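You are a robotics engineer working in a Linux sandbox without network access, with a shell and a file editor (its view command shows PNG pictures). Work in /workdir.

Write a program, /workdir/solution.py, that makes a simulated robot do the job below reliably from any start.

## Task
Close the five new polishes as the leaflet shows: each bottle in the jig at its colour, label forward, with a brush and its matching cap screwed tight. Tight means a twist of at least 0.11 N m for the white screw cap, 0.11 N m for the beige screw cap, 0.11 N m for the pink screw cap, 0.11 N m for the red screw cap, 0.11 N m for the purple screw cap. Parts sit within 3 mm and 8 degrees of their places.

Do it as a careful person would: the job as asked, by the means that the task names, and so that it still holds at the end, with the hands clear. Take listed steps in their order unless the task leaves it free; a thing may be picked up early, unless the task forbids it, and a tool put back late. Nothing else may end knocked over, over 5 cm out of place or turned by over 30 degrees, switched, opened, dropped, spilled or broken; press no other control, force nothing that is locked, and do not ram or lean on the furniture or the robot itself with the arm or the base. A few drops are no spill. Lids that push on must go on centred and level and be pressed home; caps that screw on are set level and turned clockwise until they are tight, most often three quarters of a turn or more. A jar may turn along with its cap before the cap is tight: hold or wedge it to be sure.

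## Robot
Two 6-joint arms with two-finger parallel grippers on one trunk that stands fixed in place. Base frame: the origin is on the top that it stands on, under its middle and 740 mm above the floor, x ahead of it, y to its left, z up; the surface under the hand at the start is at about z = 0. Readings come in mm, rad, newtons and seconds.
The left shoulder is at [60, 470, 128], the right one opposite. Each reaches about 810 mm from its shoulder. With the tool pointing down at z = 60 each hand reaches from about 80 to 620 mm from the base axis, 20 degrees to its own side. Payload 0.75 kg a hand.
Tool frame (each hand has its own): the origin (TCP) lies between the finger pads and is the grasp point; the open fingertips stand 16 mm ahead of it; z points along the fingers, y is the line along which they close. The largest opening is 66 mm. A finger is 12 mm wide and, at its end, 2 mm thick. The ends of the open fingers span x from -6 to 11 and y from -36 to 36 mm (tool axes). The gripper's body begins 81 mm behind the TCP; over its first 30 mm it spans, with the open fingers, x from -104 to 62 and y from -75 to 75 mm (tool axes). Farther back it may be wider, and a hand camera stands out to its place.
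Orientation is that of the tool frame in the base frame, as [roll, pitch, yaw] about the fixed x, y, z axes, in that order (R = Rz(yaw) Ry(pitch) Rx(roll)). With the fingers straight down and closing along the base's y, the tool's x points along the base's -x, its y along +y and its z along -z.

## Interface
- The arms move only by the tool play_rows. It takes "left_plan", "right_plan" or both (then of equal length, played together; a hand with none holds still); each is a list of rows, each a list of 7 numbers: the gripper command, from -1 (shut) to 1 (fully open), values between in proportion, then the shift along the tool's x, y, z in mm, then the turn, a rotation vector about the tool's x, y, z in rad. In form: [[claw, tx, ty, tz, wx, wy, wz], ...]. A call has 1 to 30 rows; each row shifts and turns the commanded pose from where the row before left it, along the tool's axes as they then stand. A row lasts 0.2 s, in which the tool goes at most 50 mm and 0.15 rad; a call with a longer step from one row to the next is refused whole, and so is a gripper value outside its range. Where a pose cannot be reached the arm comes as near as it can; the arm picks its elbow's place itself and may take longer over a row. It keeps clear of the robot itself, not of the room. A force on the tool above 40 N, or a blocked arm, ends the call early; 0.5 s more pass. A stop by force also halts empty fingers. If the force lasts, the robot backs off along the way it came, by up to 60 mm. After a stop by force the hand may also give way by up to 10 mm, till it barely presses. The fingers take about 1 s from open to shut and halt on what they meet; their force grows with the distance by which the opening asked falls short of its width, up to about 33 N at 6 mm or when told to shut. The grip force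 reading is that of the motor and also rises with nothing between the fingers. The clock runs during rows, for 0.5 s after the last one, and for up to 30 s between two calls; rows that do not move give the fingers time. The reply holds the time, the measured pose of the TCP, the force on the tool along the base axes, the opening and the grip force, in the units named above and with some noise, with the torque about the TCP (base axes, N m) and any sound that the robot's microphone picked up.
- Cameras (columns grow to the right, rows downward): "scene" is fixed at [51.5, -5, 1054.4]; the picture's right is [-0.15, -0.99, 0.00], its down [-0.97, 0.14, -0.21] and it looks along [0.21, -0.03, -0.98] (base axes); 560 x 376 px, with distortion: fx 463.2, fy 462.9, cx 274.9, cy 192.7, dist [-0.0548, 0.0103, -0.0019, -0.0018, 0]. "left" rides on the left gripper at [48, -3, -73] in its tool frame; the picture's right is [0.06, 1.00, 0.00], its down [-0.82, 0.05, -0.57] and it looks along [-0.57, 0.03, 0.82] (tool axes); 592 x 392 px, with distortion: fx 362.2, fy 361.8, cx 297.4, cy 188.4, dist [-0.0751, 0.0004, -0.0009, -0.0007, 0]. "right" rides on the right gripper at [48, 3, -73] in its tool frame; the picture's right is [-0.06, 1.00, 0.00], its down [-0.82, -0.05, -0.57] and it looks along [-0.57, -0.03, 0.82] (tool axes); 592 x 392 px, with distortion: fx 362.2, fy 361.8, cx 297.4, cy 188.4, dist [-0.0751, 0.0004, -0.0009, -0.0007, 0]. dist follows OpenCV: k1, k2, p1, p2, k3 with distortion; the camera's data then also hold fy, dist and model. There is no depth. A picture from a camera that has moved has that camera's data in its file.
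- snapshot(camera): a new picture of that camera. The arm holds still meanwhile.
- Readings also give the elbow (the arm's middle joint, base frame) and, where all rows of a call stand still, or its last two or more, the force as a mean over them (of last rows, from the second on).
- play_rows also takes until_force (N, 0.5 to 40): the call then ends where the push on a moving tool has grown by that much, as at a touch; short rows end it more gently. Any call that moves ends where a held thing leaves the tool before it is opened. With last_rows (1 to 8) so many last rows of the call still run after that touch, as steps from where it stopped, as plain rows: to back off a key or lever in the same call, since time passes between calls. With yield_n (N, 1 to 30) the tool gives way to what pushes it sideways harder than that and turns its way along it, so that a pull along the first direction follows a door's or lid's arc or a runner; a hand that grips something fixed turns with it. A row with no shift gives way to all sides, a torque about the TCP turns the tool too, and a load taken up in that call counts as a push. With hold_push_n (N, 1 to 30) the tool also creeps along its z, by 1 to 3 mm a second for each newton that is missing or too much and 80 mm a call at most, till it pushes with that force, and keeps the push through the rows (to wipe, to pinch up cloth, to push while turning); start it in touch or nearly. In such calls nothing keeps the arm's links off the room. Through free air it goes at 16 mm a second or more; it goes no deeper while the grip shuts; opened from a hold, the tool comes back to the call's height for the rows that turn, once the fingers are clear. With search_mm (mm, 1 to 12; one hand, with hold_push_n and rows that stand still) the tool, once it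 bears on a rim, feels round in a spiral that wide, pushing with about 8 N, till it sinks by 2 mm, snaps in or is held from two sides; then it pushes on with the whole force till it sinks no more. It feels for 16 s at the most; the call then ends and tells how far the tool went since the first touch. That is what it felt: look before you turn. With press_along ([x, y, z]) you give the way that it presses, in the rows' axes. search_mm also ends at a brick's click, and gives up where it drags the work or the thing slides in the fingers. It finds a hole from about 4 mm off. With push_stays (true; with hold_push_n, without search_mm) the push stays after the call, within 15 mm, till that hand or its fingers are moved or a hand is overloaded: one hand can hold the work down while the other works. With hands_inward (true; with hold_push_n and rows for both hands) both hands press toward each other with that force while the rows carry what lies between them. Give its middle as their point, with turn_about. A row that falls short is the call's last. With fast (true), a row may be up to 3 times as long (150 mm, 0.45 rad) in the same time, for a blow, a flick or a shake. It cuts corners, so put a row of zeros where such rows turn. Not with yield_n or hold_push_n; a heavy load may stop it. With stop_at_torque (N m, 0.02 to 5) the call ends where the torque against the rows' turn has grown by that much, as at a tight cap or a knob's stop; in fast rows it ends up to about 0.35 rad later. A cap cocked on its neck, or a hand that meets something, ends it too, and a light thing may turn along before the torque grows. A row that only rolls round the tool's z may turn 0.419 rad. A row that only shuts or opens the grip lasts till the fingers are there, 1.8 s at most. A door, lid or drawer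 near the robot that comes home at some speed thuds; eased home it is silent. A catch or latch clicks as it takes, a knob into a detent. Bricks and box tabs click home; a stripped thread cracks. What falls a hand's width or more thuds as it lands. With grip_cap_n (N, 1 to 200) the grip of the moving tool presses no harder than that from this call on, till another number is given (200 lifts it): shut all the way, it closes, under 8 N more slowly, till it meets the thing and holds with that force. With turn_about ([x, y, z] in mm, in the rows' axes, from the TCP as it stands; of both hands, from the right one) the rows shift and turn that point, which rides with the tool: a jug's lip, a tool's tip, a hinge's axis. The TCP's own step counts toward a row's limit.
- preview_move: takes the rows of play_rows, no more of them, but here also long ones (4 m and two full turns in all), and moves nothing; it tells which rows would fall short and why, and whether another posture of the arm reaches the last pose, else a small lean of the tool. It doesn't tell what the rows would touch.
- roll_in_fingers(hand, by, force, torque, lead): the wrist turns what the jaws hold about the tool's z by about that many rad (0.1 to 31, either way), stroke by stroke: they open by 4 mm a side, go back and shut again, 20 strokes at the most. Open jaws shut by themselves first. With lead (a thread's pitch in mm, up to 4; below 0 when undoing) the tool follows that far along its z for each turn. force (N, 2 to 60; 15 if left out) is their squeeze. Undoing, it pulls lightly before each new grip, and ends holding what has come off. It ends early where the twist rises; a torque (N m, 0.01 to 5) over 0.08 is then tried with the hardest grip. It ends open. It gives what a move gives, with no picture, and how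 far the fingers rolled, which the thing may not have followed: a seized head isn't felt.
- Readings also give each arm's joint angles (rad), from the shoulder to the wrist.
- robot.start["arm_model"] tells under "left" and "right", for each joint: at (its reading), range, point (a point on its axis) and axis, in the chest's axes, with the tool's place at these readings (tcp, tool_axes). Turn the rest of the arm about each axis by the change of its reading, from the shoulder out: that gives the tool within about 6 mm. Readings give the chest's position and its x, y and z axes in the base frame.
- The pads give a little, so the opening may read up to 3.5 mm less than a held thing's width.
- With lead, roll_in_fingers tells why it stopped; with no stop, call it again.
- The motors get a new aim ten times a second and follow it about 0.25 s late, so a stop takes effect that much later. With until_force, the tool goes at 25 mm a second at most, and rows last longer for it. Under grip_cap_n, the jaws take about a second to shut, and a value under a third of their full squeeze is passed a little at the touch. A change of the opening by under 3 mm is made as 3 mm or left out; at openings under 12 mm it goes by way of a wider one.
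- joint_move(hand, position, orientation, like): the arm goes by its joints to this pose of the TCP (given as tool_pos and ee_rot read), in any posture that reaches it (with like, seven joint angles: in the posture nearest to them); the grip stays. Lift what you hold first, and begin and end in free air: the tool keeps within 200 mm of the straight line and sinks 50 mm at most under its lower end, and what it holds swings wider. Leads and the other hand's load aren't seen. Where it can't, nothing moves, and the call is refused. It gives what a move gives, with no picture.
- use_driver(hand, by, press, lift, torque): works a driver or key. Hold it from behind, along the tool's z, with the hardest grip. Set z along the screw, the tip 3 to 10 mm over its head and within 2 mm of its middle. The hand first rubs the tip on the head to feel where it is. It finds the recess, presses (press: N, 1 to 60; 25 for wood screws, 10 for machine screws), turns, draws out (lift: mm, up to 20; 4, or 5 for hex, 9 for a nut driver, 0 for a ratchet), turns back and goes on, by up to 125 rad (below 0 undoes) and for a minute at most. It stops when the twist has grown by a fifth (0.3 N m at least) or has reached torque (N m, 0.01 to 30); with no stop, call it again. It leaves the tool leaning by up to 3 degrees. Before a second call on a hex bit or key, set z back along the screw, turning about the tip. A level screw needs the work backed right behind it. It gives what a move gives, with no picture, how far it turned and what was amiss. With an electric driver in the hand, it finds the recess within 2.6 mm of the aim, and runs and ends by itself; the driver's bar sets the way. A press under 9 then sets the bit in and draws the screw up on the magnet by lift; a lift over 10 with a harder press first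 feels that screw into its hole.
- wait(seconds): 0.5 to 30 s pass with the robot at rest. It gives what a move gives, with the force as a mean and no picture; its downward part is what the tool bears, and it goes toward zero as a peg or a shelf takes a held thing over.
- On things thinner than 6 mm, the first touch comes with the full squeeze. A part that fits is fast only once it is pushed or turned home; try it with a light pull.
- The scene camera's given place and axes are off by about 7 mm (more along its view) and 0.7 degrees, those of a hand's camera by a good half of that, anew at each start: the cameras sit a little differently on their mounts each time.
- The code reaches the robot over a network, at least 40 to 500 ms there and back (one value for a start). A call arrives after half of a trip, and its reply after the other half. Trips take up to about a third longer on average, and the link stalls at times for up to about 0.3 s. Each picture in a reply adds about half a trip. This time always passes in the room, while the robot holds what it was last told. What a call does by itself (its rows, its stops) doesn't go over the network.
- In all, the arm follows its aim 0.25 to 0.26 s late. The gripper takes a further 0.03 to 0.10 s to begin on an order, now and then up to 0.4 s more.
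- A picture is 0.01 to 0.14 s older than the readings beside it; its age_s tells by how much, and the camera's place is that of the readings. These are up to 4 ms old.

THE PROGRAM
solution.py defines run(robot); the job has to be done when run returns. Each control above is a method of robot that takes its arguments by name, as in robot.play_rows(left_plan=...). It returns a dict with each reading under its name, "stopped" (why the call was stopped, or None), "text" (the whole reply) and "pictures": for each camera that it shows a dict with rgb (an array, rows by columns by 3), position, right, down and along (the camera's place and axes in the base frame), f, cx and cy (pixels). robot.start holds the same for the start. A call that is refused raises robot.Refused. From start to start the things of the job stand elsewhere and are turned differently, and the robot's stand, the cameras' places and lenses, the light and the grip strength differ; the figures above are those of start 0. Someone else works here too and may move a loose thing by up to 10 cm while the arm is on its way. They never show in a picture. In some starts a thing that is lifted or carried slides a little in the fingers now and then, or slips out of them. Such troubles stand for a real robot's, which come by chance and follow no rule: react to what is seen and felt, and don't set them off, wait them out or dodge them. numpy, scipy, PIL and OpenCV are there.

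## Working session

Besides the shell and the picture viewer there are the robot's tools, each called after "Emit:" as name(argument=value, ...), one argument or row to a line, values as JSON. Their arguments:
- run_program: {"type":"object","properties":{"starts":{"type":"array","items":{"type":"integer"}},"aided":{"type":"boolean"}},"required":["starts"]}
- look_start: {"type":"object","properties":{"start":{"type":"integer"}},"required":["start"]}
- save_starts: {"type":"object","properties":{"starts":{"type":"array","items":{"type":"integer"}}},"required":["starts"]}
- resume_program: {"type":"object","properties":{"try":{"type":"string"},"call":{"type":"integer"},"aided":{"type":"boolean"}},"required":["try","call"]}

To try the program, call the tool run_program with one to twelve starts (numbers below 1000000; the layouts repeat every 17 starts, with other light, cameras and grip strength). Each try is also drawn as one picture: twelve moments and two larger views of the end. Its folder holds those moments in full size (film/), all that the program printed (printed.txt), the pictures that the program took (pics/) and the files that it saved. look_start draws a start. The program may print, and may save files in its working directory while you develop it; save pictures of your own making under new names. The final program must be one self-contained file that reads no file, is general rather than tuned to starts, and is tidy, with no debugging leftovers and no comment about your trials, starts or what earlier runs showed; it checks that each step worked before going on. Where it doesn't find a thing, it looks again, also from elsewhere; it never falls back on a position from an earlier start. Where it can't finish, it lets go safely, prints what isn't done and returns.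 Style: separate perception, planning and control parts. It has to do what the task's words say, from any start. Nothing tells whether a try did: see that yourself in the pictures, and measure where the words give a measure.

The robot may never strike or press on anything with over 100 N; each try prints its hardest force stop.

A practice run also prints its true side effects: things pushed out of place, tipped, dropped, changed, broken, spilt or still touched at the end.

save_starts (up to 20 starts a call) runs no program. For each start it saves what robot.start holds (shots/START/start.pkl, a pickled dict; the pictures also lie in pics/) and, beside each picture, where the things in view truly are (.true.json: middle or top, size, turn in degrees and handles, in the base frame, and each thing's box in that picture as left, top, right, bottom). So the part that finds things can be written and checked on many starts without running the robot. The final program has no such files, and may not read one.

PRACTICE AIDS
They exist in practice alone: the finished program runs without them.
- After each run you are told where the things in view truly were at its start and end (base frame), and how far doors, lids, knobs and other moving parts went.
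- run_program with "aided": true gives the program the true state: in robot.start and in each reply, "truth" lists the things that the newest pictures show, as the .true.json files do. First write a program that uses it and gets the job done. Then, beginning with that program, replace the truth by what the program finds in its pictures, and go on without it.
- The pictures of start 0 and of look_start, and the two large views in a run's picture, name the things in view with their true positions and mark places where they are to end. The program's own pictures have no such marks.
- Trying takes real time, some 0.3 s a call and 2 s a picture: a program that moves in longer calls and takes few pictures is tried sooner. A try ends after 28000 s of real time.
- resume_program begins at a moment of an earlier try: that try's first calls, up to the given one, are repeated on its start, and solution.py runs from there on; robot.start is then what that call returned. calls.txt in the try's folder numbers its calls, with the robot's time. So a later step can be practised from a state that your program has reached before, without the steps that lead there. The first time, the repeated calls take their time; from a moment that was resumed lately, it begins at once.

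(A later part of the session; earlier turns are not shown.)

```bash
cd /workdir; ls; ls runs | tail -8; wc -l dev/src/*.py; cat runs/014_start5/out.txt | head -80
```

```text
dev
pics
runs
shots
solution.py
start0
013_start16
013_start2
013_start4
013_start5
013_start7
013_start9
014_start0
014_start5
  140 dev/src/a_geometry.py
  137 dev/src/b_shapes.py
  190 dev/src/c_vision.py
  290 dev/src/d_things.py
  114 dev/src/e_space.py
  191 dev/src/f_plan.py
  119 dev/src/g_arm.py
  272 dev/src/h_watch.py
  177 dev/src/i_hands.py
   80 dev/src/j_job.py
 1710 total
[53]    !! stopped in row 10 (right hand): the arm was blocked (hand on something outside); the commanded pose is now the measured one []
[53] GIVE UP the right arm was stopped: stopped in row 10 (right hand): the arm was blocked (hand on something outside); the commanded pose is now the measured one
[54] cpu 3.054498044 MB 304
```

```bash
cd /workdir; cat dev/src/a_geometry.py dev/src/b_shapes.py
```

```text
"""Close five nail polishes: bottles into the jig, brushes into the bottles, caps on and tight.

Lengths are in mm, angles in rad unless a name or a docstring says degrees. A pose is a 4 x 4 matrix.
"""
import itertools
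from dataclasses import dataclass, field

import cv2
import numpy as np
from scipy.optimize import least_squares, linear_sum_assignment
from scipy.spatial.transform import Rotation

# ======================================================================================================================
# Geometry and kinematics
# ======================================================================================================================

X, Y, Z = range(3)
UP = np.array([0.0, 0.0, 1.0])
HANDS = ("left", "right")
SHOULDER = {"left": np.array([60.0, 470.0, 128.0]), "right": np.array([60.0, -470.0, 128.0])}
UPPER_ARM, FOREARM, WRIST_TO_TCP = np.array([59.55, 0.0, 300.0]), 300.0, 199.8
JOINT_RANGE = np.array([[-2.6, 2.6], [-1.6, 1.2], [0.3, 3.0], [-2.2, 2.2], [0.3, 2.17], [-3.0, 3.0]])


def shift(x=0.0, y=0.0, z=0.0):
    """Pose(s) that only translate."""
    offset = np.stack(np.broadcast_arrays(x, y, z), -1)
    pose = np.tile(np.eye(4), offset.shape[:-1] + (1, 1))
    pose[..., :3, 3] = offset
    return pose


def turn(axis, angle):
    """Pose(s) that only rotate about one axis."""
    pose = np.tile(np.eye(4), np.shape(angle) + (1, 1))
    i, j = (axis + 1) % 3, (axis + 2) % 3
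    pose[..., i, i] = pose[..., j, j] = np.cos(angle)
    pose[..., j, i] = np.sin(angle)
    pose[..., i, j] = -np.sin(angle)
    return pose


def make_pose(axes, position):
    pose = shift(*np.moveaxis(np.asarray(position, float), -1, 0))
    pose[..., :3, :3] = axes
    return pose


def inverse(pose):
    return np.linalg.inv(pose)


def apply(pose, points):
    """Points (m, 3) carried by pose(s) (..., 4, 4)."""
    return np.atleast_2d(points) @ np.swapaxes(pose[..., :3, :3], -1, -2) + pose[..., None, :3, 3]


def nudge(pose, step):
    """The pose moved by step[:3] and turned about its own origin by the rotation vector step[3:]."""
    return make_pose(Rotation.from_rotvec(step[3:]).as_matrix() @ pose[:3, :3], pose[:3, 3] + step[:3])


def gap(pose, origin):
    """The step that nudges origin onto pose."""
    spin = Rotation.from_matrix(pose[..., :3, :3] @ np.swapaxes(origin[..., :3, :3], -1, -2)).as_rotvec()
    return np.concatenate([pose[..., :3, 3] - origin[..., :3, 3], spin], -1)


def unit(vector):
    return vector / (np.linalg.norm(vector, axis=-1, keepdims=True) + 1e-9)


def bearing(vector):
    return np.arctan2(vector[..., Y], vector[..., X])


def grid(*axes):
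    """All combinations of the given values, one flat array for each argument."""
    return [a.ravel() for a in np.meshgrid(*axes, indexing="ij")]


def attitude(heading, lean):
    """A tool that points down, its camera facing the heading, its fingers leaning that way by lean."""
    return turn(Z, heading) @ turn(Y, np.pi - np.asarray(lean))


def forward(hand, q):
    """Poses of the elbow and of the tool at joint angles (..., 6)."""
    elbow = shift(*SHOULDER[hand]) @ turn(Z, q[..., 0]) @ turn(Y, q[..., 1]) @ shift(*UPPER_ARM) @ turn(Y, q[..., 2])
    wrist = elbow @ shift(z=FOREARM) @ turn(Z, q[..., 3]) @ turn(Y, q[..., 4]) @ turn(Z, q[..., 5])
    return elbow, wrist @ shift(z=WRIST_TO_TCP)


def backward(hand, tool):
    """Joint angles for tool pose(s), elbow up; not a number where the pose is too far."""
    wrist = tool[..., :3, 3] - WRIST_TO_TCP * tool[..., :3, Z] - SHOULDER[hand]
    upper, crank = np.linalg.norm(UPPER_ARM), np.arctan2(UPPER_ARM[X], UPPER_ARM[Z])
    cosine = ((wrist ** 2).sum(-1) - upper ** 2 - FOREARM ** 2) / (2 * upper * FOREARM)
    bend = np.arccos(np.where(np.abs(cosine) < 1, cosine, np.nan))
    q0, q2 = bearing(wrist), bend + crank
    q1 = (np.arctan2(np.hypot(wrist[..., X], wrist[..., Y]), wrist[..., Z]) - crank
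          - np.arctan2(FOREARM * np.sin(bend), upper + FOREARM * np.cos(bend)))
    rest = turn(Y, -q1 - q2) @ turn(Z, -q0) @ tool
    return np.stack([q0, q1, q2, bearing(rest[..., Z]), np.arccos(np.clip(rest[..., Z, Z], -1, 1)),
                     np.arctan2(rest[..., Z, Y], -rest[..., Z, X])], -1)


def joint_room(q):
    """How far the angles stay inside their ranges; negative when they do not."""
    return np.nan_to_num(np.minimum(q - JOINT_RANGE[:, 0], JOINT_RANGE[:, 1] - q).min(-1), nan=-1.0)


class ArmModel:
    """Where an arm and its camera truly are at given motor readings, by errors that calibration finds."""

    # Expected sizes of the joints' offsets, the base's shift and turn, and the camera's shift and turn on its mount.
    SPREAD = np.array([0.012, 0.005, 0.005, 0.04, 0.035, 0.035, 6, 2.5, 1.2, 0.003, 0.003, 0.001,
                       3.5, 3, 3, 0.006, 0.006, 0.006])

    def __init__(self, hand, mount):
        self.hand, self.mount = hand, mount
        self.table_tints = []    # the colour that this arm's camera gives to the table, picture by picture
        self.set_errors(np.zeros(len(self.SPREAD)))

    def set_errors(self, errors):
        self.errors = errors
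        self.base = nudge(shift(*SHOULDER[self.hand]), errors[6:12]) @ shift(*-SHOULDER[self.hand])
        self.lens = nudge(self.mount, errors[12:])

    def links(self, q):
        return [self.base @ pose for pose in forward(self.hand, q + self.errors[:6])]

    def tool(self, q):
        return self.links(q)[1]

    def camera(self, q):
        return self.tool(q) @ self.lens

    def joints(self, tool):
        return backward(self.hand, inverse(self.base) @ tool) - self.errors[:6]


# ======================================================================================================================
# Shapes: what the things look like
# ======================================================================================================================

# A finger's sections from its tip back: z, least and greatest x, inner and outer face's distance from the gap.
FINGER = np.array([[16.5, -2, 8.5, 0, 2], [0, -9, 12, 2, 9], [-20, -17, 16, 4.5, 19], [-35, -24, 20, 6, 26],
                   [-50, -30, 29, 7, 30], [-60, -26, 25, 7, 30], [-70, -22, 21, 7, 30]])

# An outline is an array of edge samples. A row holds the point, the edge's direction, the normals of the two faces
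# that meet there, and 1 where the surface is smooth, so that the edge shows only as a silhouette.
POINT, TANGENT, FACE_A, FACE_B, SMOOTH = slice(0, 3), slice(3, 6), slice(6, 9), slice(9, 12), 12


def edge(a, b, face_a, face_b, smooth=False, step=2.5):
    count = max(1, round(np.linalg.norm(b - a) / step))
    points = a + (np.arange(count)[:, None] + 0.5) / count * (b - a)
    return np.c_[points, np.tile(np.r_[unit(b - a), face_a, face_b, smooth], (count, 1))]


def circle(radius, z, count=24):
    angle = np.arange(count) * 2 * np.pi / count
    return np.c_[radius * np.cos(angle), radius * np.sin(angle), np.full(count, float(z))]


def rectangle(half_x, half_y, z, rounding=0.0):
    """Corner points, anticlockwise."""
    angle = np.linspace(0, np.pi / 2, 4) if rounding else np.zeros(1)
    return np.array([[sx * (half_x - rounding) + rounding * np.cos(a + k * np.pi / 2),
                      sy * (half_y - rounding) + rounding * np.sin(a + k * np.pi / 2), z]
                     for k, (sx, sy) in enumerate([(1, 1), (-1, 1), (-1, -1), (1, -1)]) for a in angle])


def marking(corners, normal=UP, step=2.5):
    """A closed line on a flat face."""
    return np.vstack([edge(a, b, normal, normal, step=step) for a, b in zip(corners, np.roll(corners, -1, 0))])


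def solid(rings, sharp, smooth_sides=True, step=2.5):
    """The edges of a body through these rings, from the bottom up; sharp lists the rings that show as creases."""
    rings = np.array(rings)
    sides = unit(np.cross(np.roll(rings, -1, 1)[:-1] - rings[:-1], rings[1:] - rings[:-1]))
    faces = np.concatenate([np.broadcast_to(-UP, sides[:1].shape), sides, np.broadcast_to(UP, sides[:1].shape)])
    edges = []
    for i, k in np.ndindex(rings.shape[:2]):
        edges.append(edge(rings[i, k - 1], rings[i, k], faces[i, k - 1], faces[i + 1, k - 1], i not in sharp, step))
        if i:
            edges.append(edge(rings[i - 1, k], rings[i, k], faces[i, k - 1], faces[i, k], smooth_sides, step))
    return np.vstack(edges)


def facing(outline, eyes):
    """Which samples show to eye(s) given in the outline's frame."""
    a, b = (eyes @ outline[:, face].T > (outline[:, POINT] * outline[:, face]).sum(1) for face in (FACE_A, FACE_B))
    return np.where(outline[:, SMOOTH] > 0, a != b, a | b)


# The jig's frame lies on the table under its middle, x along the pockets, the colour dots on the side of -y.
JIG_SIZE = np.array([269.6, 71.8, 24.0])
POCKET_PITCH, POCKET_HALF = 54.0, 16.0
POCKETS = np.array([[(i - 2) * POCKET_PITCH, 6.0, 10.0] for i in range(5)])
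DOTS = POCKETS * [1, 0, 0] + [0, -23.0, 24.35]
JIG = np.vstack([marking(rectangle(*JIG_SIZE[:2] / 2, JIG_SIZE[Z], 4), step=4)]
                + [marking(rectangle(POCKET_HALF, POCKET_HALF, JIG_SIZE[Z]) + pocket * [1, 1, 0]) for pocket in POCKETS]
                + [marking(circle(6.8, 0, 18) + dot) for dot in DOTS])

# The rack's frame lies on the table under its middle, x along its holes; the board that bears it extends toward +y.
RACK_SIZE, BOARD_SIZE, BOARD_MIDDLE = np.array([183.0, 25.4, 53.0]), np.array([200.0, 170.0, 8.0]), np.array([0, 43.0, 0])
BOARD_TOP = BOARD_SIZE[Z]
HOLES = np.array([[(i - 2) * 37.0, 0.0, 12.5] for i in range(5)])
RACK = np.vstack([solid([rectangle(*RACK_SIZE[:2] / 2, z) for z in (BOARD_TOP, RACK_SIZE[Z])], [0, 1], False, step=4),
                  marking(rectangle(*BOARD_SIZE[:2] / 2, BOARD_TOP, 10) + BOARD_MIDDLE, step=10)])

# The leaflet's frame lies at the middle of its foot, x along it; the sheet leans back toward +y.
SHEET, SHEET_SIZE = turn(X, np.radians(60)) @ shift(y=153), np.array([420.0, 306.0])
LEAFLET = np.vstack([marking(apply(SHEET @ shift(y=y), rectangle(half_x, half_y, 0)), SHEET[:3, Z], step=8)
                     for half_x, half_y, y in ((210, 152, 0), (201, 64, -78), (67, 127, -15))])

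# A part's frame lies at its lower end as it is to stand, z up. A bottle's label faces -y.
BOTTLE = np.vstack([
    solid([rectangle(12.2, 12.2, 5, 4), rectangle(12.2, 12.2, 33, 4), rectangle(6, 6, 36.5, 5)], [0, 1], step=2),
    solid([rectangle(14, 14, 0, 4.5), rectangle(14, 14, 35, 4.5), rectangle(7, 7, 38, 6)], [0], step=2),
    solid([circle(6.2, 37.4), circle(6.2, 50.5)], [0, 1], step=2), marking(circle(4.3, 50.5))])
LABEL = shift(0, -14, 23.5) @ turn(X, np.pi / 2)
LABEL_PRINT = ((1, 10.4, 8.5, 0), (-0.8, 7.5, 1.8, 0), (-0.2, 8, 1.1, 5.7), (-0.2, 4, 1.1, -5.5))  # shade, half sizes, y
BRUSH_HEAD = solid([circle(5.7, 40.5), circle(5.7, 49.8), circle(4.8, 51)], [0, 2], step=1.2)
BRUSH = np.vstack([BRUSH_HEAD, solid([circle(r, z, 12) for r, z in ((1, 0), (1.7, 3), (1.7, 12.5), (1.7, 34.5), (3.7, 39.5))],
                                     [0, 2], step=2)])
CAP = solid([circle(r, z, 32) for r, z in ((10.9, 0), (10.9, 30.5), (9.7, 32))], [0, 2], step=2)


COLOURS = ("white", "beige", "pink", "red", "purple")    # in the order of the jig's pockets
WHITE = 0


@dataclass(frozen=True, eq=False)
class Kind:
    """What the parts of one kind have in common."""
    name: str
    outline: np.ndarray
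    core: np.ndarray        # points behind which the part shows its colour
    square: bool
    sections: tuple         # its body from the bottom up: half width, lower and upper height
    rests: tuple            # the ways it can rest: its axis's angle from the vertical (degrees), its middle's height
    pinches: tuple          # where to take it, best first: the height on it, and how far the fingertips go beyond
    leans: tuple            # the angles (degrees) between the fingers and its axis that may be used
    seat: float             # the height of its lower end over the table when it is set in its place
    entry: float            # how far above that it can first meet what takes it

    @property
    def height(self):
        return self.sections[-1][2]

    @property
    def width(self):
        return 2 * max(section[0] for section in self.sections)

    @property
    def middle(self):
        return shift(z=self.height / 2)


def core(radius, zs):
    return np.vstack([circle(radius, z, 4) for z in zs])


BOTTLES = Kind("bottle", BOTTLE, core(9, (8, 19, 30)), square=True, sections=((14, 0, 37), (6.3, 37, 51)),
               rests=((0, 25.5), (90, 14)), pinches=((27, 7), (29, 5)), leans=tuple(range(-50, 51, 10)),
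               seat=10.0, entry=14.0)
BRUSHES = Kind("brush", BRUSH, core(2.5, (43, 48)), square=False, sections=((2, 0, 40.5), (5.7, 40.5, 51)),
               rests=((87, 4.8),), pinches=((47, 4), (48, 3), (45.5, 1)), leans=tuple(range(-95, 96, 5)),
               seat=20.5, entry=40.5)
CAPS = Kind("cap", CAP, core(7, (5, 16, 27)), square=False, sections=((10.9, 0, 32),),
            rests=((0, 16), (90, 10.9), (72, 12)), pinches=((21, 5), (21, 3)), leans=tuple(range(-140, 141, 5)),
            seat=55.0, entry=16.5)
TIGHT_SEAT, THREAD_PITCH = 49.0, 3.0
```

```bash
cd /workdir; cat dev/src/c_vision.py dev/src/d_things.py
```

```text
# ======================================================================================================================
# Perception: pictures and edges
# ======================================================================================================================

# For each of COLOURS: the range of its hue in degrees, that of its strength, and its least brightness.
PALETTE = (((-95, -35), (0.022, 0.11), -0.9), ((-65, -15), (0.11, 0.5), -1.4), ((12, 29), (0.15, 0.62), -1.6),
           ((-10, 12), (0.2, 3.0), -3.0), ((29, 65), (0.12, 1.2), -3.0))


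def camera_pose(picture):
    left, _, right = np.linalg.svd(np.column_stack([picture["right"], picture["down"], picture["along"]]))
    return make_pose(left @ right, picture["position"])


class View:
    """A picture of a hand camera, and the ways to measure in it."""

    DIRECTIONS = 8

    def __init__(self, picture, model, opening):
        self.picture, self.model, self.opening = picture, model, opening
        self.q = backward(model.hand, camera_pose(picture) @ inverse(model.mount))
        self.rgb = cv2.GaussianBlur(picture["rgb"].astype(np.float32) / 255, (0, 0), 0.6)
        self.lab = cv2.cvtColor(self.rgb, cv2.COLOR_RGB2Lab)
        self.edge_maps = {}
        self.update()
        self.colours = self.name_colours(self.tint())

    def update(self):
        """Take the camera's place from the arm's latest calibration, and mask the fingers."""
        self.tool, self.pose = self.model.tool(self.q), self.model.camera(self.q)
        covered = np.zeros(self.rgb.shape[:2], np.uint8)
        for side in (-1, 1):
            sections = self.project(apply(self.tool, finger_points(self.opening, side)[:-2].reshape(-1, 3)))
            for pair in zip(sections.reshape(-1, 4, 2), sections.reshape(-1, 4, 2)[1:]):
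                cv2.fillConvexPoly(covered, cv2.convexHull(np.vstack(pair).astype(np.int32)), 1)
        dark = (self.lab[..., 0] < 0.5 * np.percentile(self.lab[..., 0], 85)).astype(np.uint8)
        self.free = 1 - cv2.dilate(dark & cv2.dilate(covered, np.ones((17, 17))) | cv2.erode(covered, np.ones((21, 21))),
                                   np.ones((5, 5)))

    def tint(self):
        """Each pixel's red and blue against its green, and its brightness: logarithms, zero for the bare table."""
        red, green, blue = np.moveaxis(np.log(cv2.GaussianBlur(self.rgb, (0, 0), 1.2) + 0.02), -1, 0)
        tint = np.stack([red - green, blue - green, green], -1)
        bright = (self.free > 0) & (self.rgb.max(2) < 0.97) & (green > np.percentile(green, 85) - 0.35)
        if bright.sum() > 1000:
            self.model.table_tints.append(np.median(tint[bright], 0))
        return tint - np.median(self.model.table_tints or [np.zeros(3)], 0).astype(np.float32)

    def name_colours(self, tint):
        """For each pixel, the index of its colour among COLOURS, or -1."""
        strength = np.hypot(tint[..., 0], tint[..., 1])
        hue = np.degrees(np.arctan2(tint[..., 1], tint[..., 0]))
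        colours = np.full(hue.shape, -1, np.int16)
        for index, (hues, strengths, darkest) in enumerate(PALETTE):
            colours[(hue > hues[0]) & (hue <= hues[1]) & (strength > strengths[0]) & (strength <= strengths[1])
                    & (tint[..., 2] > darkest) & (self.free > 0)] = index
        return colours

    @property
    def eye(self):
        return self.pose[:3, 3]

    def hide(self, hull):
        """Leave a region of the picture out of further measurements."""
        cv2.polylines(cv2.fillConvexPoly(self.free, hull, 0), [hull], True, 0, 7)

    def project(self, points):
        picture = self.picture
        local = (points - self.eye) @ self.pose[:3, :3]
        x, y = (np.clip(local[..., i] / np.maximum(local[..., Z], 1), -1.5, 1.5) for i in (X, Y))
        k1, k2, p1, p2, k3 = picture["dist"]
        r = np.minimum(x * x + y * y, 2)
        radial = 1 + r * (k1 + r * (k2 + r * k3))
        return np.stack([picture["f"] * (x * radial + 2 * p1 * x * y + p2 * (r + 2 * x * x)) + picture["cx"],
                         picture["fy"] * (y * radial + p1 * (r + 2 * y * y) + 2 * p2 * x * y) + picture["cy"]], -1)

    def on_level(self, pixels, z):
        """Where the rays of these pixels meet the height z."""
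        picture = self.picture
        matrix = np.array([[picture["f"], 0, picture["cx"]], [0, picture["fy"], picture["cy"]], [0, 0, 1]])
        flat = cv2.undistortPoints(np.reshape(pixels, (-1, 1, 2)).astype(float), matrix, np.array(picture["dist"], float))
        rays = np.c_[flat[:, 0], np.ones(len(flat))] @ self.pose[:3, :3].T
        return self.eye + rays * ((z - self.pose[Z, 3]) / np.minimum(rays[:, Z], -0.05))[:, None]

    def scale(self, points):
        """Pixels for each mm at these points."""
        return self.picture["f"] / np.maximum((points - self.eye) @ self.pose[:3, Z], 1)

    @staticmethod
    def sample(image, pixels, mode=cv2.INTER_LINEAR):
        rows = pixels.reshape(len(pixels), -1, 2).astype(np.float32)
        return cv2.remap(image, rows, None, mode).reshape(pixels.shape[:-1] + image.shape[2:])

    def shows(self, points):
        """Which points lie in the picture, clear of the fingers."""
        return self.sample(self.free, self.project(points), cv2.INTER_NEAREST) > 0

    def colour_at(self, points):
        return self.sample(self.colours + 1, self.project(points), cv2.INTER_NEAREST) - 1

    def nearest_edges(self, points, tangents, spread):
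        """For edge samples: their pixels and normals, the way to the edges near them, their weight, and which show."""
        pixels = self.project(points)
        along = unit(self.project(points + 0.1 * tangents) - pixels)
        across = along[:, ::-1] * [-1, 1]
        reach = np.ceil(2.5 * spread + 2)
        steps = np.arange(-reach, reach + 0.01, 0.5)
        strip = (pixels[:, None, None] + steps[:, None, None] * across[:, None, None]
                 + np.array([[-1.5], [0], [1.5]]) * along[:, None, None])
        profile = self.sample(self.lab, strip).mean(2)
        clear = self.sample(self.free, strip, cv2.INTER_NEAREST).min(2) > 0
        slope = np.linalg.norm((profile[:, 2:] - profile[:, :-2]) * [1, 1.3, 1.3], axis=2)
        before, peak, after = slope[:, :-2], slope[:, 1:-1], slope[:, 2:]
        offsets = steps[2:-2] + 0.25 * (before - after) / np.minimum(before - 2 * peak + after, -1e-6)
        shown = clear[:, len(steps) // 2]
        is_edge = (peak > before) & (peak >= after) & clear[:, :-4] & clear[:, 4:] & shown[:, None]
        weights = is_edge * (peak ** 2 / (peak ** 2 + 2.5 ** 2)) ** 2 * np.exp(-0.5 * np.minimum((offsets / spread) ** 2, 50))
        total = weights.sum(1)
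        return pixels, across, (weights * offsets).sum(1) / (total + 1e-9), total / (total + 0.15), shown

    def edge_map(self, tolerance):
        """For each edge direction and pixel, how surely such an edge lies within the tolerance, less the clutter."""
        if tolerance not in self.edge_maps:
            gx, gy = (cv2.Sobel(self.lab, -1, *order, scale=1 / 8) for order in ((1, 0), (0, 1)))
            tensor = ((gx + 1j * gy) ** 2).sum(2)
            strength = np.abs(tensor) / (np.abs(tensor) + 2.5 ** 2) * cv2.erode(self.free, np.ones((3, 3)))
            maps = []
            for k in range(self.DIRECTIONS):
                agree = np.maximum(np.cos(np.angle(-tensor) - 2 * np.pi * k / self.DIRECTIONS), 0) ** 2
                wide = cv2.dilate(cv2.blur((strength * agree).astype(np.float32), (2, 2)), np.ones((tolerance | 1,) * 2))
                maps.append(cv2.GaussianBlur(wide, (0, 0), tolerance / 3))
            maps = np.array(maps) - 0.7 * cv2.GaussianBlur(np.mean(maps, 0), (0, 0), 2 + tolerance)
            self.edge_maps[tolerance] = maps.astype(np.float16)
        return self.edge_maps[tolerance]


def edge_scores(views, outline, poses, tolerance, unseen=0.15):
    """How well each pose puts the outline on edges of the pictures: quick and coarse, for searching."""
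    total, count = np.zeros(len(poses)), np.zeros(len(poses))
    for view in views:
        index, sample = np.nonzero(facing(outline, apply(inverse(poses), view.eye)[:, 0]))
        points = apply(poses, outline[:, POINT])[index, sample]
        pixels = view.project(points)
        along = view.project(apply(poses, outline[:, POINT] + outline[:, TANGENT])[index, sample]) - pixels
        direction = np.round(bearing(along) / np.pi * View.DIRECTIONS).astype(int) % View.DIRECTIONS
        u, v = np.round(pixels).astype(int).T
        inside = (u >= 0) & (v >= 0) & (u < view.free.shape[1]) & (v < view.free.shape[0])
        u, v = u * inside, v * inside
        shown = inside & (view.free[v, u] > 0)
        total += np.bincount(index, shown * view.edge_map(tolerance)[direction, v, u], len(poses))
        count += np.bincount(index, shown, len(poses))
    return total / (count + unseen * len(outline))


def trust(spread, axes=np.eye(3)):
    """Information matrix of a guess, from its spreads along and (in degrees) about the given axes."""
    both = np.kron(np.eye(2), axes)
    return both @ np.diag(1 / np.r_[spread[:3], np.radians(spread[3:])] ** 2) @ both.T


@dataclass
class Fit:
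    pose: np.ndarray
    information: np.ndarray     # what the pictures alone tell about the pose
    quality: float              # the share of the visible outline that lies on edges
    shown: float                # the share of the outline that is in view


def fit_outline(views, outline, guess, prior, spreads=(5, 3, 2, 1.3, 1)):
    """Move a guessed pose until the outline lies on the pictures' edges, looking ever more narrowly (in pixels)."""
    pose = guess
    for spread in np.repeat(spreads, 3):
        information, pull, weights, facing_count = np.zeros((6, 6)), np.zeros(6), [np.zeros(0)], 1e-9
        for view in views:
            samples = outline[facing(outline, apply(inverse(pose), view.eye)[0])]
            if len(samples):
                points = apply(pose, samples[:, POINT])
                pixels, across, way, weight, shown = view.nearest_edges(points, samples[:, TANGENT] @ pose[:3, :3].T, spread)
                slide = np.stack([((view.project(points + 0.05 * e) - pixels) * across).sum(1) / 0.05 for e in np.eye(3)], 1)
                effect = np.c_[slide, np.cross(points - pose[:3, 3], slide)] / (2 * spread)
                information += (effect.T * weight) @ effect
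                pull += (effect.T * weight) @ way / (2 * spread)
                weights.append(weight[shown])
                facing_count += len(samples)
        pose = nudge(pose, np.linalg.solve(information + prior, pull - prior @ gap(pose, guess)))
    weights = np.concatenate(weights)
    return Fit(pose, information, weights.sum() / (len(weights) + 1e-9), len(weights) / facing_count)


# ======================================================================================================================
# Perception: finding the things
# ======================================================================================================================

def blobs(view, mask, z, least, most):
    """Middles, at the height z, of the mask's patches whose area in square mm lies within the bounds."""
    mask = cv2.morphologyEx(mask.astype(np.uint8) & view.free, cv2.MORPH_OPEN, np.ones((3, 3)))
    _, _, stats, middles = cv2.connectedComponentsWithStats(cv2.morphologyEx(mask, cv2.MORPH_CLOSE, np.ones((5, 5))))
    points = view.on_level(np.nan_to_num(middles), z)[1:]
    area = stats[1:, cv2.CC_STAT_AREA] / view.scale(points) ** 2
    return points[(area > least) & (area < most)]


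def colour_scores(views, points, poses, colour):
    """For each pose, the share of these points that show in this colour (one index for all, or one for each)."""
    placed = apply(poses, points)
    agree = sum((view.colour_at(placed) == colour).sum(1) for view in views)
    return agree / (sum(view.shows(placed).sum(1) for view in views) + 0.2 * len(points))


def row_poses(points, places):
    """Level poses that put two neighbours in a row of places on two of the points."""
    pitch = np.linalg.norm(places[1] - places[0])
    return [shift(*(a + b)[:2] / 2) @ turn(Z, bearing(b - a)) @ shift(*-(p + q)[:2] / 2)
            for a, b in itertools.permutations(points, 2) if abs(np.linalg.norm(b - a) / pitch - 1) < 0.15
            for p, q in zip(places, places[1:])]


def on_table(slide, spin):
    """The prior for a thing that is known to lie flat at its height."""
    return trust([slide, slide, 0.3, 0.1, 0.1, spin])


def find_jig(view, near=None):
    """The jig in one picture, by its row of coloured dots, trusting the camera's place only roughly."""
    guesses = row_poses(blobs(view, view.colours > WHITE, DOTS[0, Z], 30, 300), DOTS) + ([] if near is None else [near])
    if not guesses:
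        return None
    dots, colours = np.vstack([circle(3, 0, 4) + dot for dot in DOTS[1:]]), np.repeat(np.arange(1, 5), 4)
    scores = edge_scores([view], JIG[::2], np.array(guesses), 7) + colour_scores([view], dots, np.array(guesses), colours)
    fits = [fit_outline([view], JIG, guesses[i], trust([12, 12, 12, 3, 3, 4]), (7, 5, 3, 2, 1.3, 1))
            for i in np.argsort(-scores)[:3]]
    fits = [fit for fit in fits if fit.quality > 0.6 and fit.shown > 0.35
            and colour_scores([view], dots, fit.pose[None], colours)[0] > 0.4]
    return max(fits, key=lambda fit: fit.quality * (fit.shown + 1), default=None)


def calibrate(sightings, jig):
    """Set the arms' errors so that all sightings (view, jig in the camera's frame, information) agree; return the jig."""
    models = list({view.model: None for view, _, _ in sightings})
    size = len(ArmModel.SPREAD)
    jitter = np.diag([0.35, 0.35, 0.45, 0.002, 0.002, 0.002]) ** 2
    roots = np.array([np.linalg.cholesky(np.linalg.inv(np.linalg.inv(information + 1e-6 * np.eye(6)) + jitter)).T
                      for _, _, information in sightings])
    q, seen = np.array([view.q for view, _, _ in sightings]), np.array([local for _, local, _ in sightings])

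    def level(x):
        return shift(*x[-3:-1]) @ turn(Z, x[-1] / 100)

    def misfits(x):
        cameras = np.zeros_like(seen)
        for i, model in enumerate(models):
            model.set_errors(x[i * size:(i + 1) * size] * ArmModel.SPREAD)
            own = np.array([view.model is model for view, _, _ in sightings])
            cameras[own] = model.camera(q[own])
        return np.einsum("nij,nj->ni", roots, gap(cameras @ seen, level(x)))

    def residuals(x):
        misfit = misfits(x)
        softened = misfit / (1 + (misfit ** 2).sum(1, keepdims=True) / 25) ** 0.35
        return np.r_[softened.ravel(), x[:-3]]

    start = np.r_[np.concatenate([model.errors / ArmModel.SPREAD for model in models]), jig[:2, 3], 100 * bearing(jig[:3, X])]
    solution = least_squares(residuals, start, max_nfev=30).x
    return level(solution), np.linalg.norm(misfits(solution), axis=1)


def find_leaflet(views):
    """The leaflet, by its cream sheet and its frames; it may stand anywhere ahead and face the robot more or less."""
    sheet = apply(SHEET, np.column_stack(grid(np.linspace(-195, 195, 14), np.linspace(-145, 40, 8), [0])))
    around = np.column_stack(grid(np.linspace(-240, 240, 13), [-15], [0]))
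    around = np.vstack([around, apply(SHEET, np.column_stack(grid([-225, 225], np.linspace(-140, 0, 4), [0])))])
    best = shift(450) @ turn(Z, -np.pi / 2)
    for reach, angle, count in ((np.array([180, 300]), 0.7, 15), (np.array([30, 45]), 0.1, 9), (np.array([9, 12]), 0.03, 7)):
        x, y, yaw = grid(*(np.linspace(-r, r, count) for r in (*reach, angle)))
        poses = shift(x, y) @ best @ turn(Z, yaw)
        placed = apply(poses, np.vstack([sheet, around]))
        cream = [np.where(view.shows(placed), view.colour_at(placed) == WHITE, 0.5)
                 - 0.5 for view in views]
        scores = sum(cream) @ np.r_[np.ones(len(sheet)), np.full(len(around), -2.0)]
        best = poses[np.argmax(scores)]
    poses = fit_outline(views, LEAFLET, best, on_table(10, 3), (7, 4, 2)).pose @ shift(np.arange(-90, 91, 4))
    fit = fit_outline(views, LEAFLET, poses[np.argmax(edge_scores(views, LEAFLET, poses, 7))], on_table(10, 3), (4, 2))
    return fit.pose if colour_scores(views, sheet, fit.pose[None], WHITE)[0] > 0.4 else None


def find_rack(views):
    """The black rack, by the row of bright brush heads on it."""
    guesses, heads = [], HOLES + [0, 0, 47]
    for view in views:
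        spots = cv2.morphologyEx(np.log(view.rgb[..., 1] + 0.02), cv2.MORPH_TOPHAT, np.ones((35, 35))) > 0.55
        guesses += row_poses(blobs(view, spots & (view.colours <= WHITE), heads[0, Z], 50, 300), heads)
    if not guesses:
        return None
    views = sorted(views, key=lambda view: -view.shows(np.array(guesses)[:, :3, 3]).mean())[:8]
    scores = edge_scores(views, RACK[::2], np.array(guesses), 7, unseen=1.0)
    fits = [fit_outline(views, RACK, guesses[i], on_table(6, 3), (5, 3, 1.5)) for i in np.argsort(-scores)[:3]]
    best = max(fits, key=lambda fit: fit.quality)
    return best.pose if best.quality > 0.4 else None


@dataclass(eq=False)
class Part:
    """A bottle, brush or cap, and what is known of it."""
    kind: Kind
    colour: int
    pose: np.ndarray = None                     # None while it has not been found
    last: np.ndarray = None                     # where it was last seen, while it is missing
    sunk: float = -1.0                          # up to this height it is hidden in what holds it
    oriented: bool = False                      # whether its label's side, or its mouth's end, is known
    views: list = field(default_factory=list)   # close views of it where it is now
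    pocket: int = None                          # where it has been set in
    tight: bool = False

    def __str__(self):
        return "brush" if self.kind is BRUSHES else f"{COLOURS[self.colour]} {self.kind.name}"

    @property
    def middle(self):
        return (self.pose @ self.kind.middle)[:3, 3]

    @property
    def outline(self):
        return self.kind.outline[self.kind.outline[:, Z] > self.sunk]


def silhouette(view, part, pose):
    return cv2.convexHull(view.project(apply(pose, part.outline[::3, POINT])).astype(np.int32))


def cover(view, part, pose):
    """The part's silhouette in pixels that show, the share of them in its colour, and that share just around it."""
    hull, pace = silhouette(view, part, pose), int(np.clip(2 * view.scale(pose[:3, 3]), 2, 10))
    inside, near, far = (np.zeros(view.free.shape, np.uint8) for _ in range(3))
    for mask, width in ((inside, 1), (near, 2 * pace), (far, 5 * pace)):
        cv2.polylines(cv2.fillConvexPoly(mask, hull, 1), [hull], True, 1, width)
    inside, ring, match = (inside & view.free) > 0, (far & ~near & view.free) > 0, view.colours == part.colour
    return inside.sum(), (match & inside).sum() / (inside.sum() + 1), (match & ring).sum() / (ring.sum() + 1)


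def likeness(views, part, fit):
    """How much the pictures look like the part at the fitted pose: near 1 for the part itself, under 0.5 for none."""
    if part.kind is BRUSHES:
        return (fit.quality + 0.15) * min(1.0, fit.shown / 0.4)
    area, fill, spill = np.array([cover(view, part, fit.pose) for view in views]).T
    fill, spill = (area @ share / (area.sum() + 1) for share in (fill, spill))
    return (fit.quality + 0.3 * fill - spill * (part.sunk < 0)) * min(1.0, fill / 0.25, fit.shown / 0.4)


def best_views(views, point, count):
    """The sharpest few views that show the neighbourhood of a point."""
    around = point + circle(14, 0, 8)
    worth = [view.shows(around).mean() ** 3 * view.scale(point) for view in views]
    return [views[i] for i in np.argsort(worth)[::-1][:count] if worth[i] > 0.1]


def fit_about(views, part, pose, height, prior, spreads):
    """Fit a part, the prior applying to the point at this height on its axis."""
    centred = part.outline - np.r_[0, 0, height, np.zeros(10)]
    fit = fit_outline(views, centred, pose @ shift(z=height), prior, spreads)
    fit.pose = fit.pose @ shift(z=-height)
    return fit


def is_upright(pose):
    return abs(pose[Z, Z]) > 0.95


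def refit(views, part, pose, slide=3.0, tilt=0.2):
    """A resting part's pose near the given one, and its likeness. One that lies does not roll."""
    kind = part.kind
    spins = [tilt, tilt, 8 if kind.square else 0.2] if is_upright(pose) else [8, 0.3 if kind.square else 5, 0.2]
    prior = trust([slide] * 3 + spins, pose[:3, :3])
    prior[Z, Z] += 1 / 1.5 ** 2
    fit = fit_about(views, part, pose, (max(part.sunk, 0) + kind.height) / 2, prior, (3, 2, 1.3, 1))
    return fit.pose, likeness(views, part, fit)


def rest_poses(kind, point):
    """For each way in which a part may rest on the table or a board, its poses with the middle about above the point."""
    for (tilt, height), level in itertools.product(kind.rests, (0.0, BOARD_TOP)):
        span = 2 * np.pi if tilt else np.pi / 2 if kind.square else 0.1
        x, y, yaw = grid(np.arange(-9, 10, 3), np.arange(-9, 10, 3), np.arange(0, span, np.pi / 12))
        middles = shift(point[X] + x, point[Y] + y, level + height) @ turn(Z, yaw) @ turn(Y, np.radians(tilt))
        yield middles @ inverse(kind.middle)


def fit_part(views, part, point):
    """The best pose for a part that rests near the point, and its likeness."""
    views = best_views(views, point, 4)
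    if not views:
        return None, 0.0
    guesses = []
    for poses in rest_poses(part.kind, point):
        colouring = colour_scores(views, part.kind.core, poses, part.colour)
        keep = np.argsort(-colouring)[:max(49, len(poses) // 4)]
        scores = edge_scores(views, part.outline[::3], poses[keep], 3) + 0.3 * colouring[keep]
        guesses.append((scores.max(), poses[keep[np.argmax(scores)]]))
    guesses.sort(key=lambda guess: -guess[0])
    return max((refit(views, part, pose) for _, pose in guesses[:4]), key=lambda found: found[1])


def colour_spots(views, colour):
    """Places where patches of this colour and of a part's size show."""
    points = [point for view in views for point in blobs(view, view.colours == colour, 20.0, 170, 2600)]
    spots = []
    for point in points:
        if all(np.linalg.norm(point - spot) > 14 for spot in spots):
            spots.append(np.median([other for other in points if np.linalg.norm(other - point) < 14], 0))
    return spots


def fit_held(view, part, hold):
    """The pose in the tool frame of a part that was held like this, and its likeness."""
    prior = trust([1.5, 0.7, 1.5, 0.4, 2.5, 0.4], view.tool[:3, :3])
    fit = fit_about([view], part, view.tool @ hold, part.kind.pinches[0][0], prior, (7, 5, 3, 2, 1.3))
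    return inverse(view.tool) @ fit.pose, likeness([view], part, fit)


def unhidden(eye, points, obstacles):
    """Whether no obstacle lies between the eye and any of the points."""
    rays = points[:, None] + unit(eye - points)[:, None] * np.arange(4, 110, 4)[:, None]
    return all(distance(rays, obstacle).min() > 0 for obstacle in obstacles)


def sharpness(eye, face):
    """Pixels for each mm, about, of a flat face (a pose with z pointing out of it) where it is most foreshortened."""
    way = eye - face[:3, 3]
    return 362 * (way @ face[:3, Z]) / (way ** 2).sum(-1)


def label_evidence(view, face):
    """Above zero where a bottle's face shows a bright label with a dark line of text, below zero where it is blank."""
    def detail(image):
        return cv2.GaussianBlur(image, (0, 0), 1.2) - cv2.GaussianBlur(image, (0, 0), 5)

    x, y = np.meshgrid(np.arange(-15, 15.1, 0.5), np.arange(16, -18.1, -0.5))
    label = sum(shade * ((np.abs(x) < half_x) & (np.abs(y - row) < half_y)) for shade, half_x, half_y, row in LABEL_PRINT)
    label = detail(cv2.GaussianBlur(label.astype(np.float32), (0, 0), 1))
    pixels = view.project(apply(face, np.c_[x.ravel(), y.ravel(), 0 * x.ravel()])).reshape(*x.shape, 2)
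    seen = detail(np.log(view.sample(view.rgb, pixels)[..., 0] + 0.02))
    match = sum(cv2.matchTemplate(seen[top - 6:bottom + 6, left - 4:right + 4], label[top:bottom, left:right],
                                  cv2.TM_CCOEFF_NORMED) for top, bottom, left, right in ((12, 55, 6, 55), (22, 43, 12, 49)))
    return (match.max() / 2 - 0.57) / 0.1


def mouth_evidence(view, face):
    """Above zero where a cap's end shows a dark hole, below zero where it is closed."""
    def light(*radii):
        points = apply(face, np.vstack([circle(radius, 0) for radius in radii]))
        return np.median(np.log(view.sample(view.rgb, view.project(points)).sum(1) + 0.03))

    return (light(8.3, 9) - light(1.5, 3, 4.5) - 0.22) / 0.1


def telling_faces(part):
    """The poses that a part might have for all that its outline tells, each with the face that would then be marked."""
    if part.kind is BOTTLES:
        return [(pose, pose @ LABEL) for pose in part.pose @ turn(Z, np.arange(4) * np.pi / 2)]
    return [(pose, pose @ turn(X, np.pi)) for pose in (part.pose, part.pose @ shift(z=CAPS.height) @ turn(Y, np.pi))]


def legibility(part, eye, face, obstacles):
    """From 0 to 1, how well the mark on a face can be made out from there."""
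    least = 0.4 if part.kind is BOTTLES else 0.25
    share = np.clip((sharpness(eye, face) - least) / 0.3, 0, 1)
    return share if share > 0 and unhidden(eye, apply(face, rectangle(7, 6, 0)), obstacles) else 0.0


def face_evidence(part, views, obstacles):
    """For each telling face, what the views say for (+) or against (-) its bearing the label or the mouth."""
    read = label_evidence if part.kind is BOTTLES else mouth_evidence
    evidence = []
    for _, face in telling_faces(part):
        weights = [(view, legibility(part, view.eye, face, obstacles)) for view in views
                   if view.shows(apply(face, rectangle(12, 11, 0, 5))).all()]
        evidence.append(sum(weight * np.clip(read(view, face), -1.6, 1.6) for view, weight in weights if weight))
    return np.clip(evidence, -2, 3)
```

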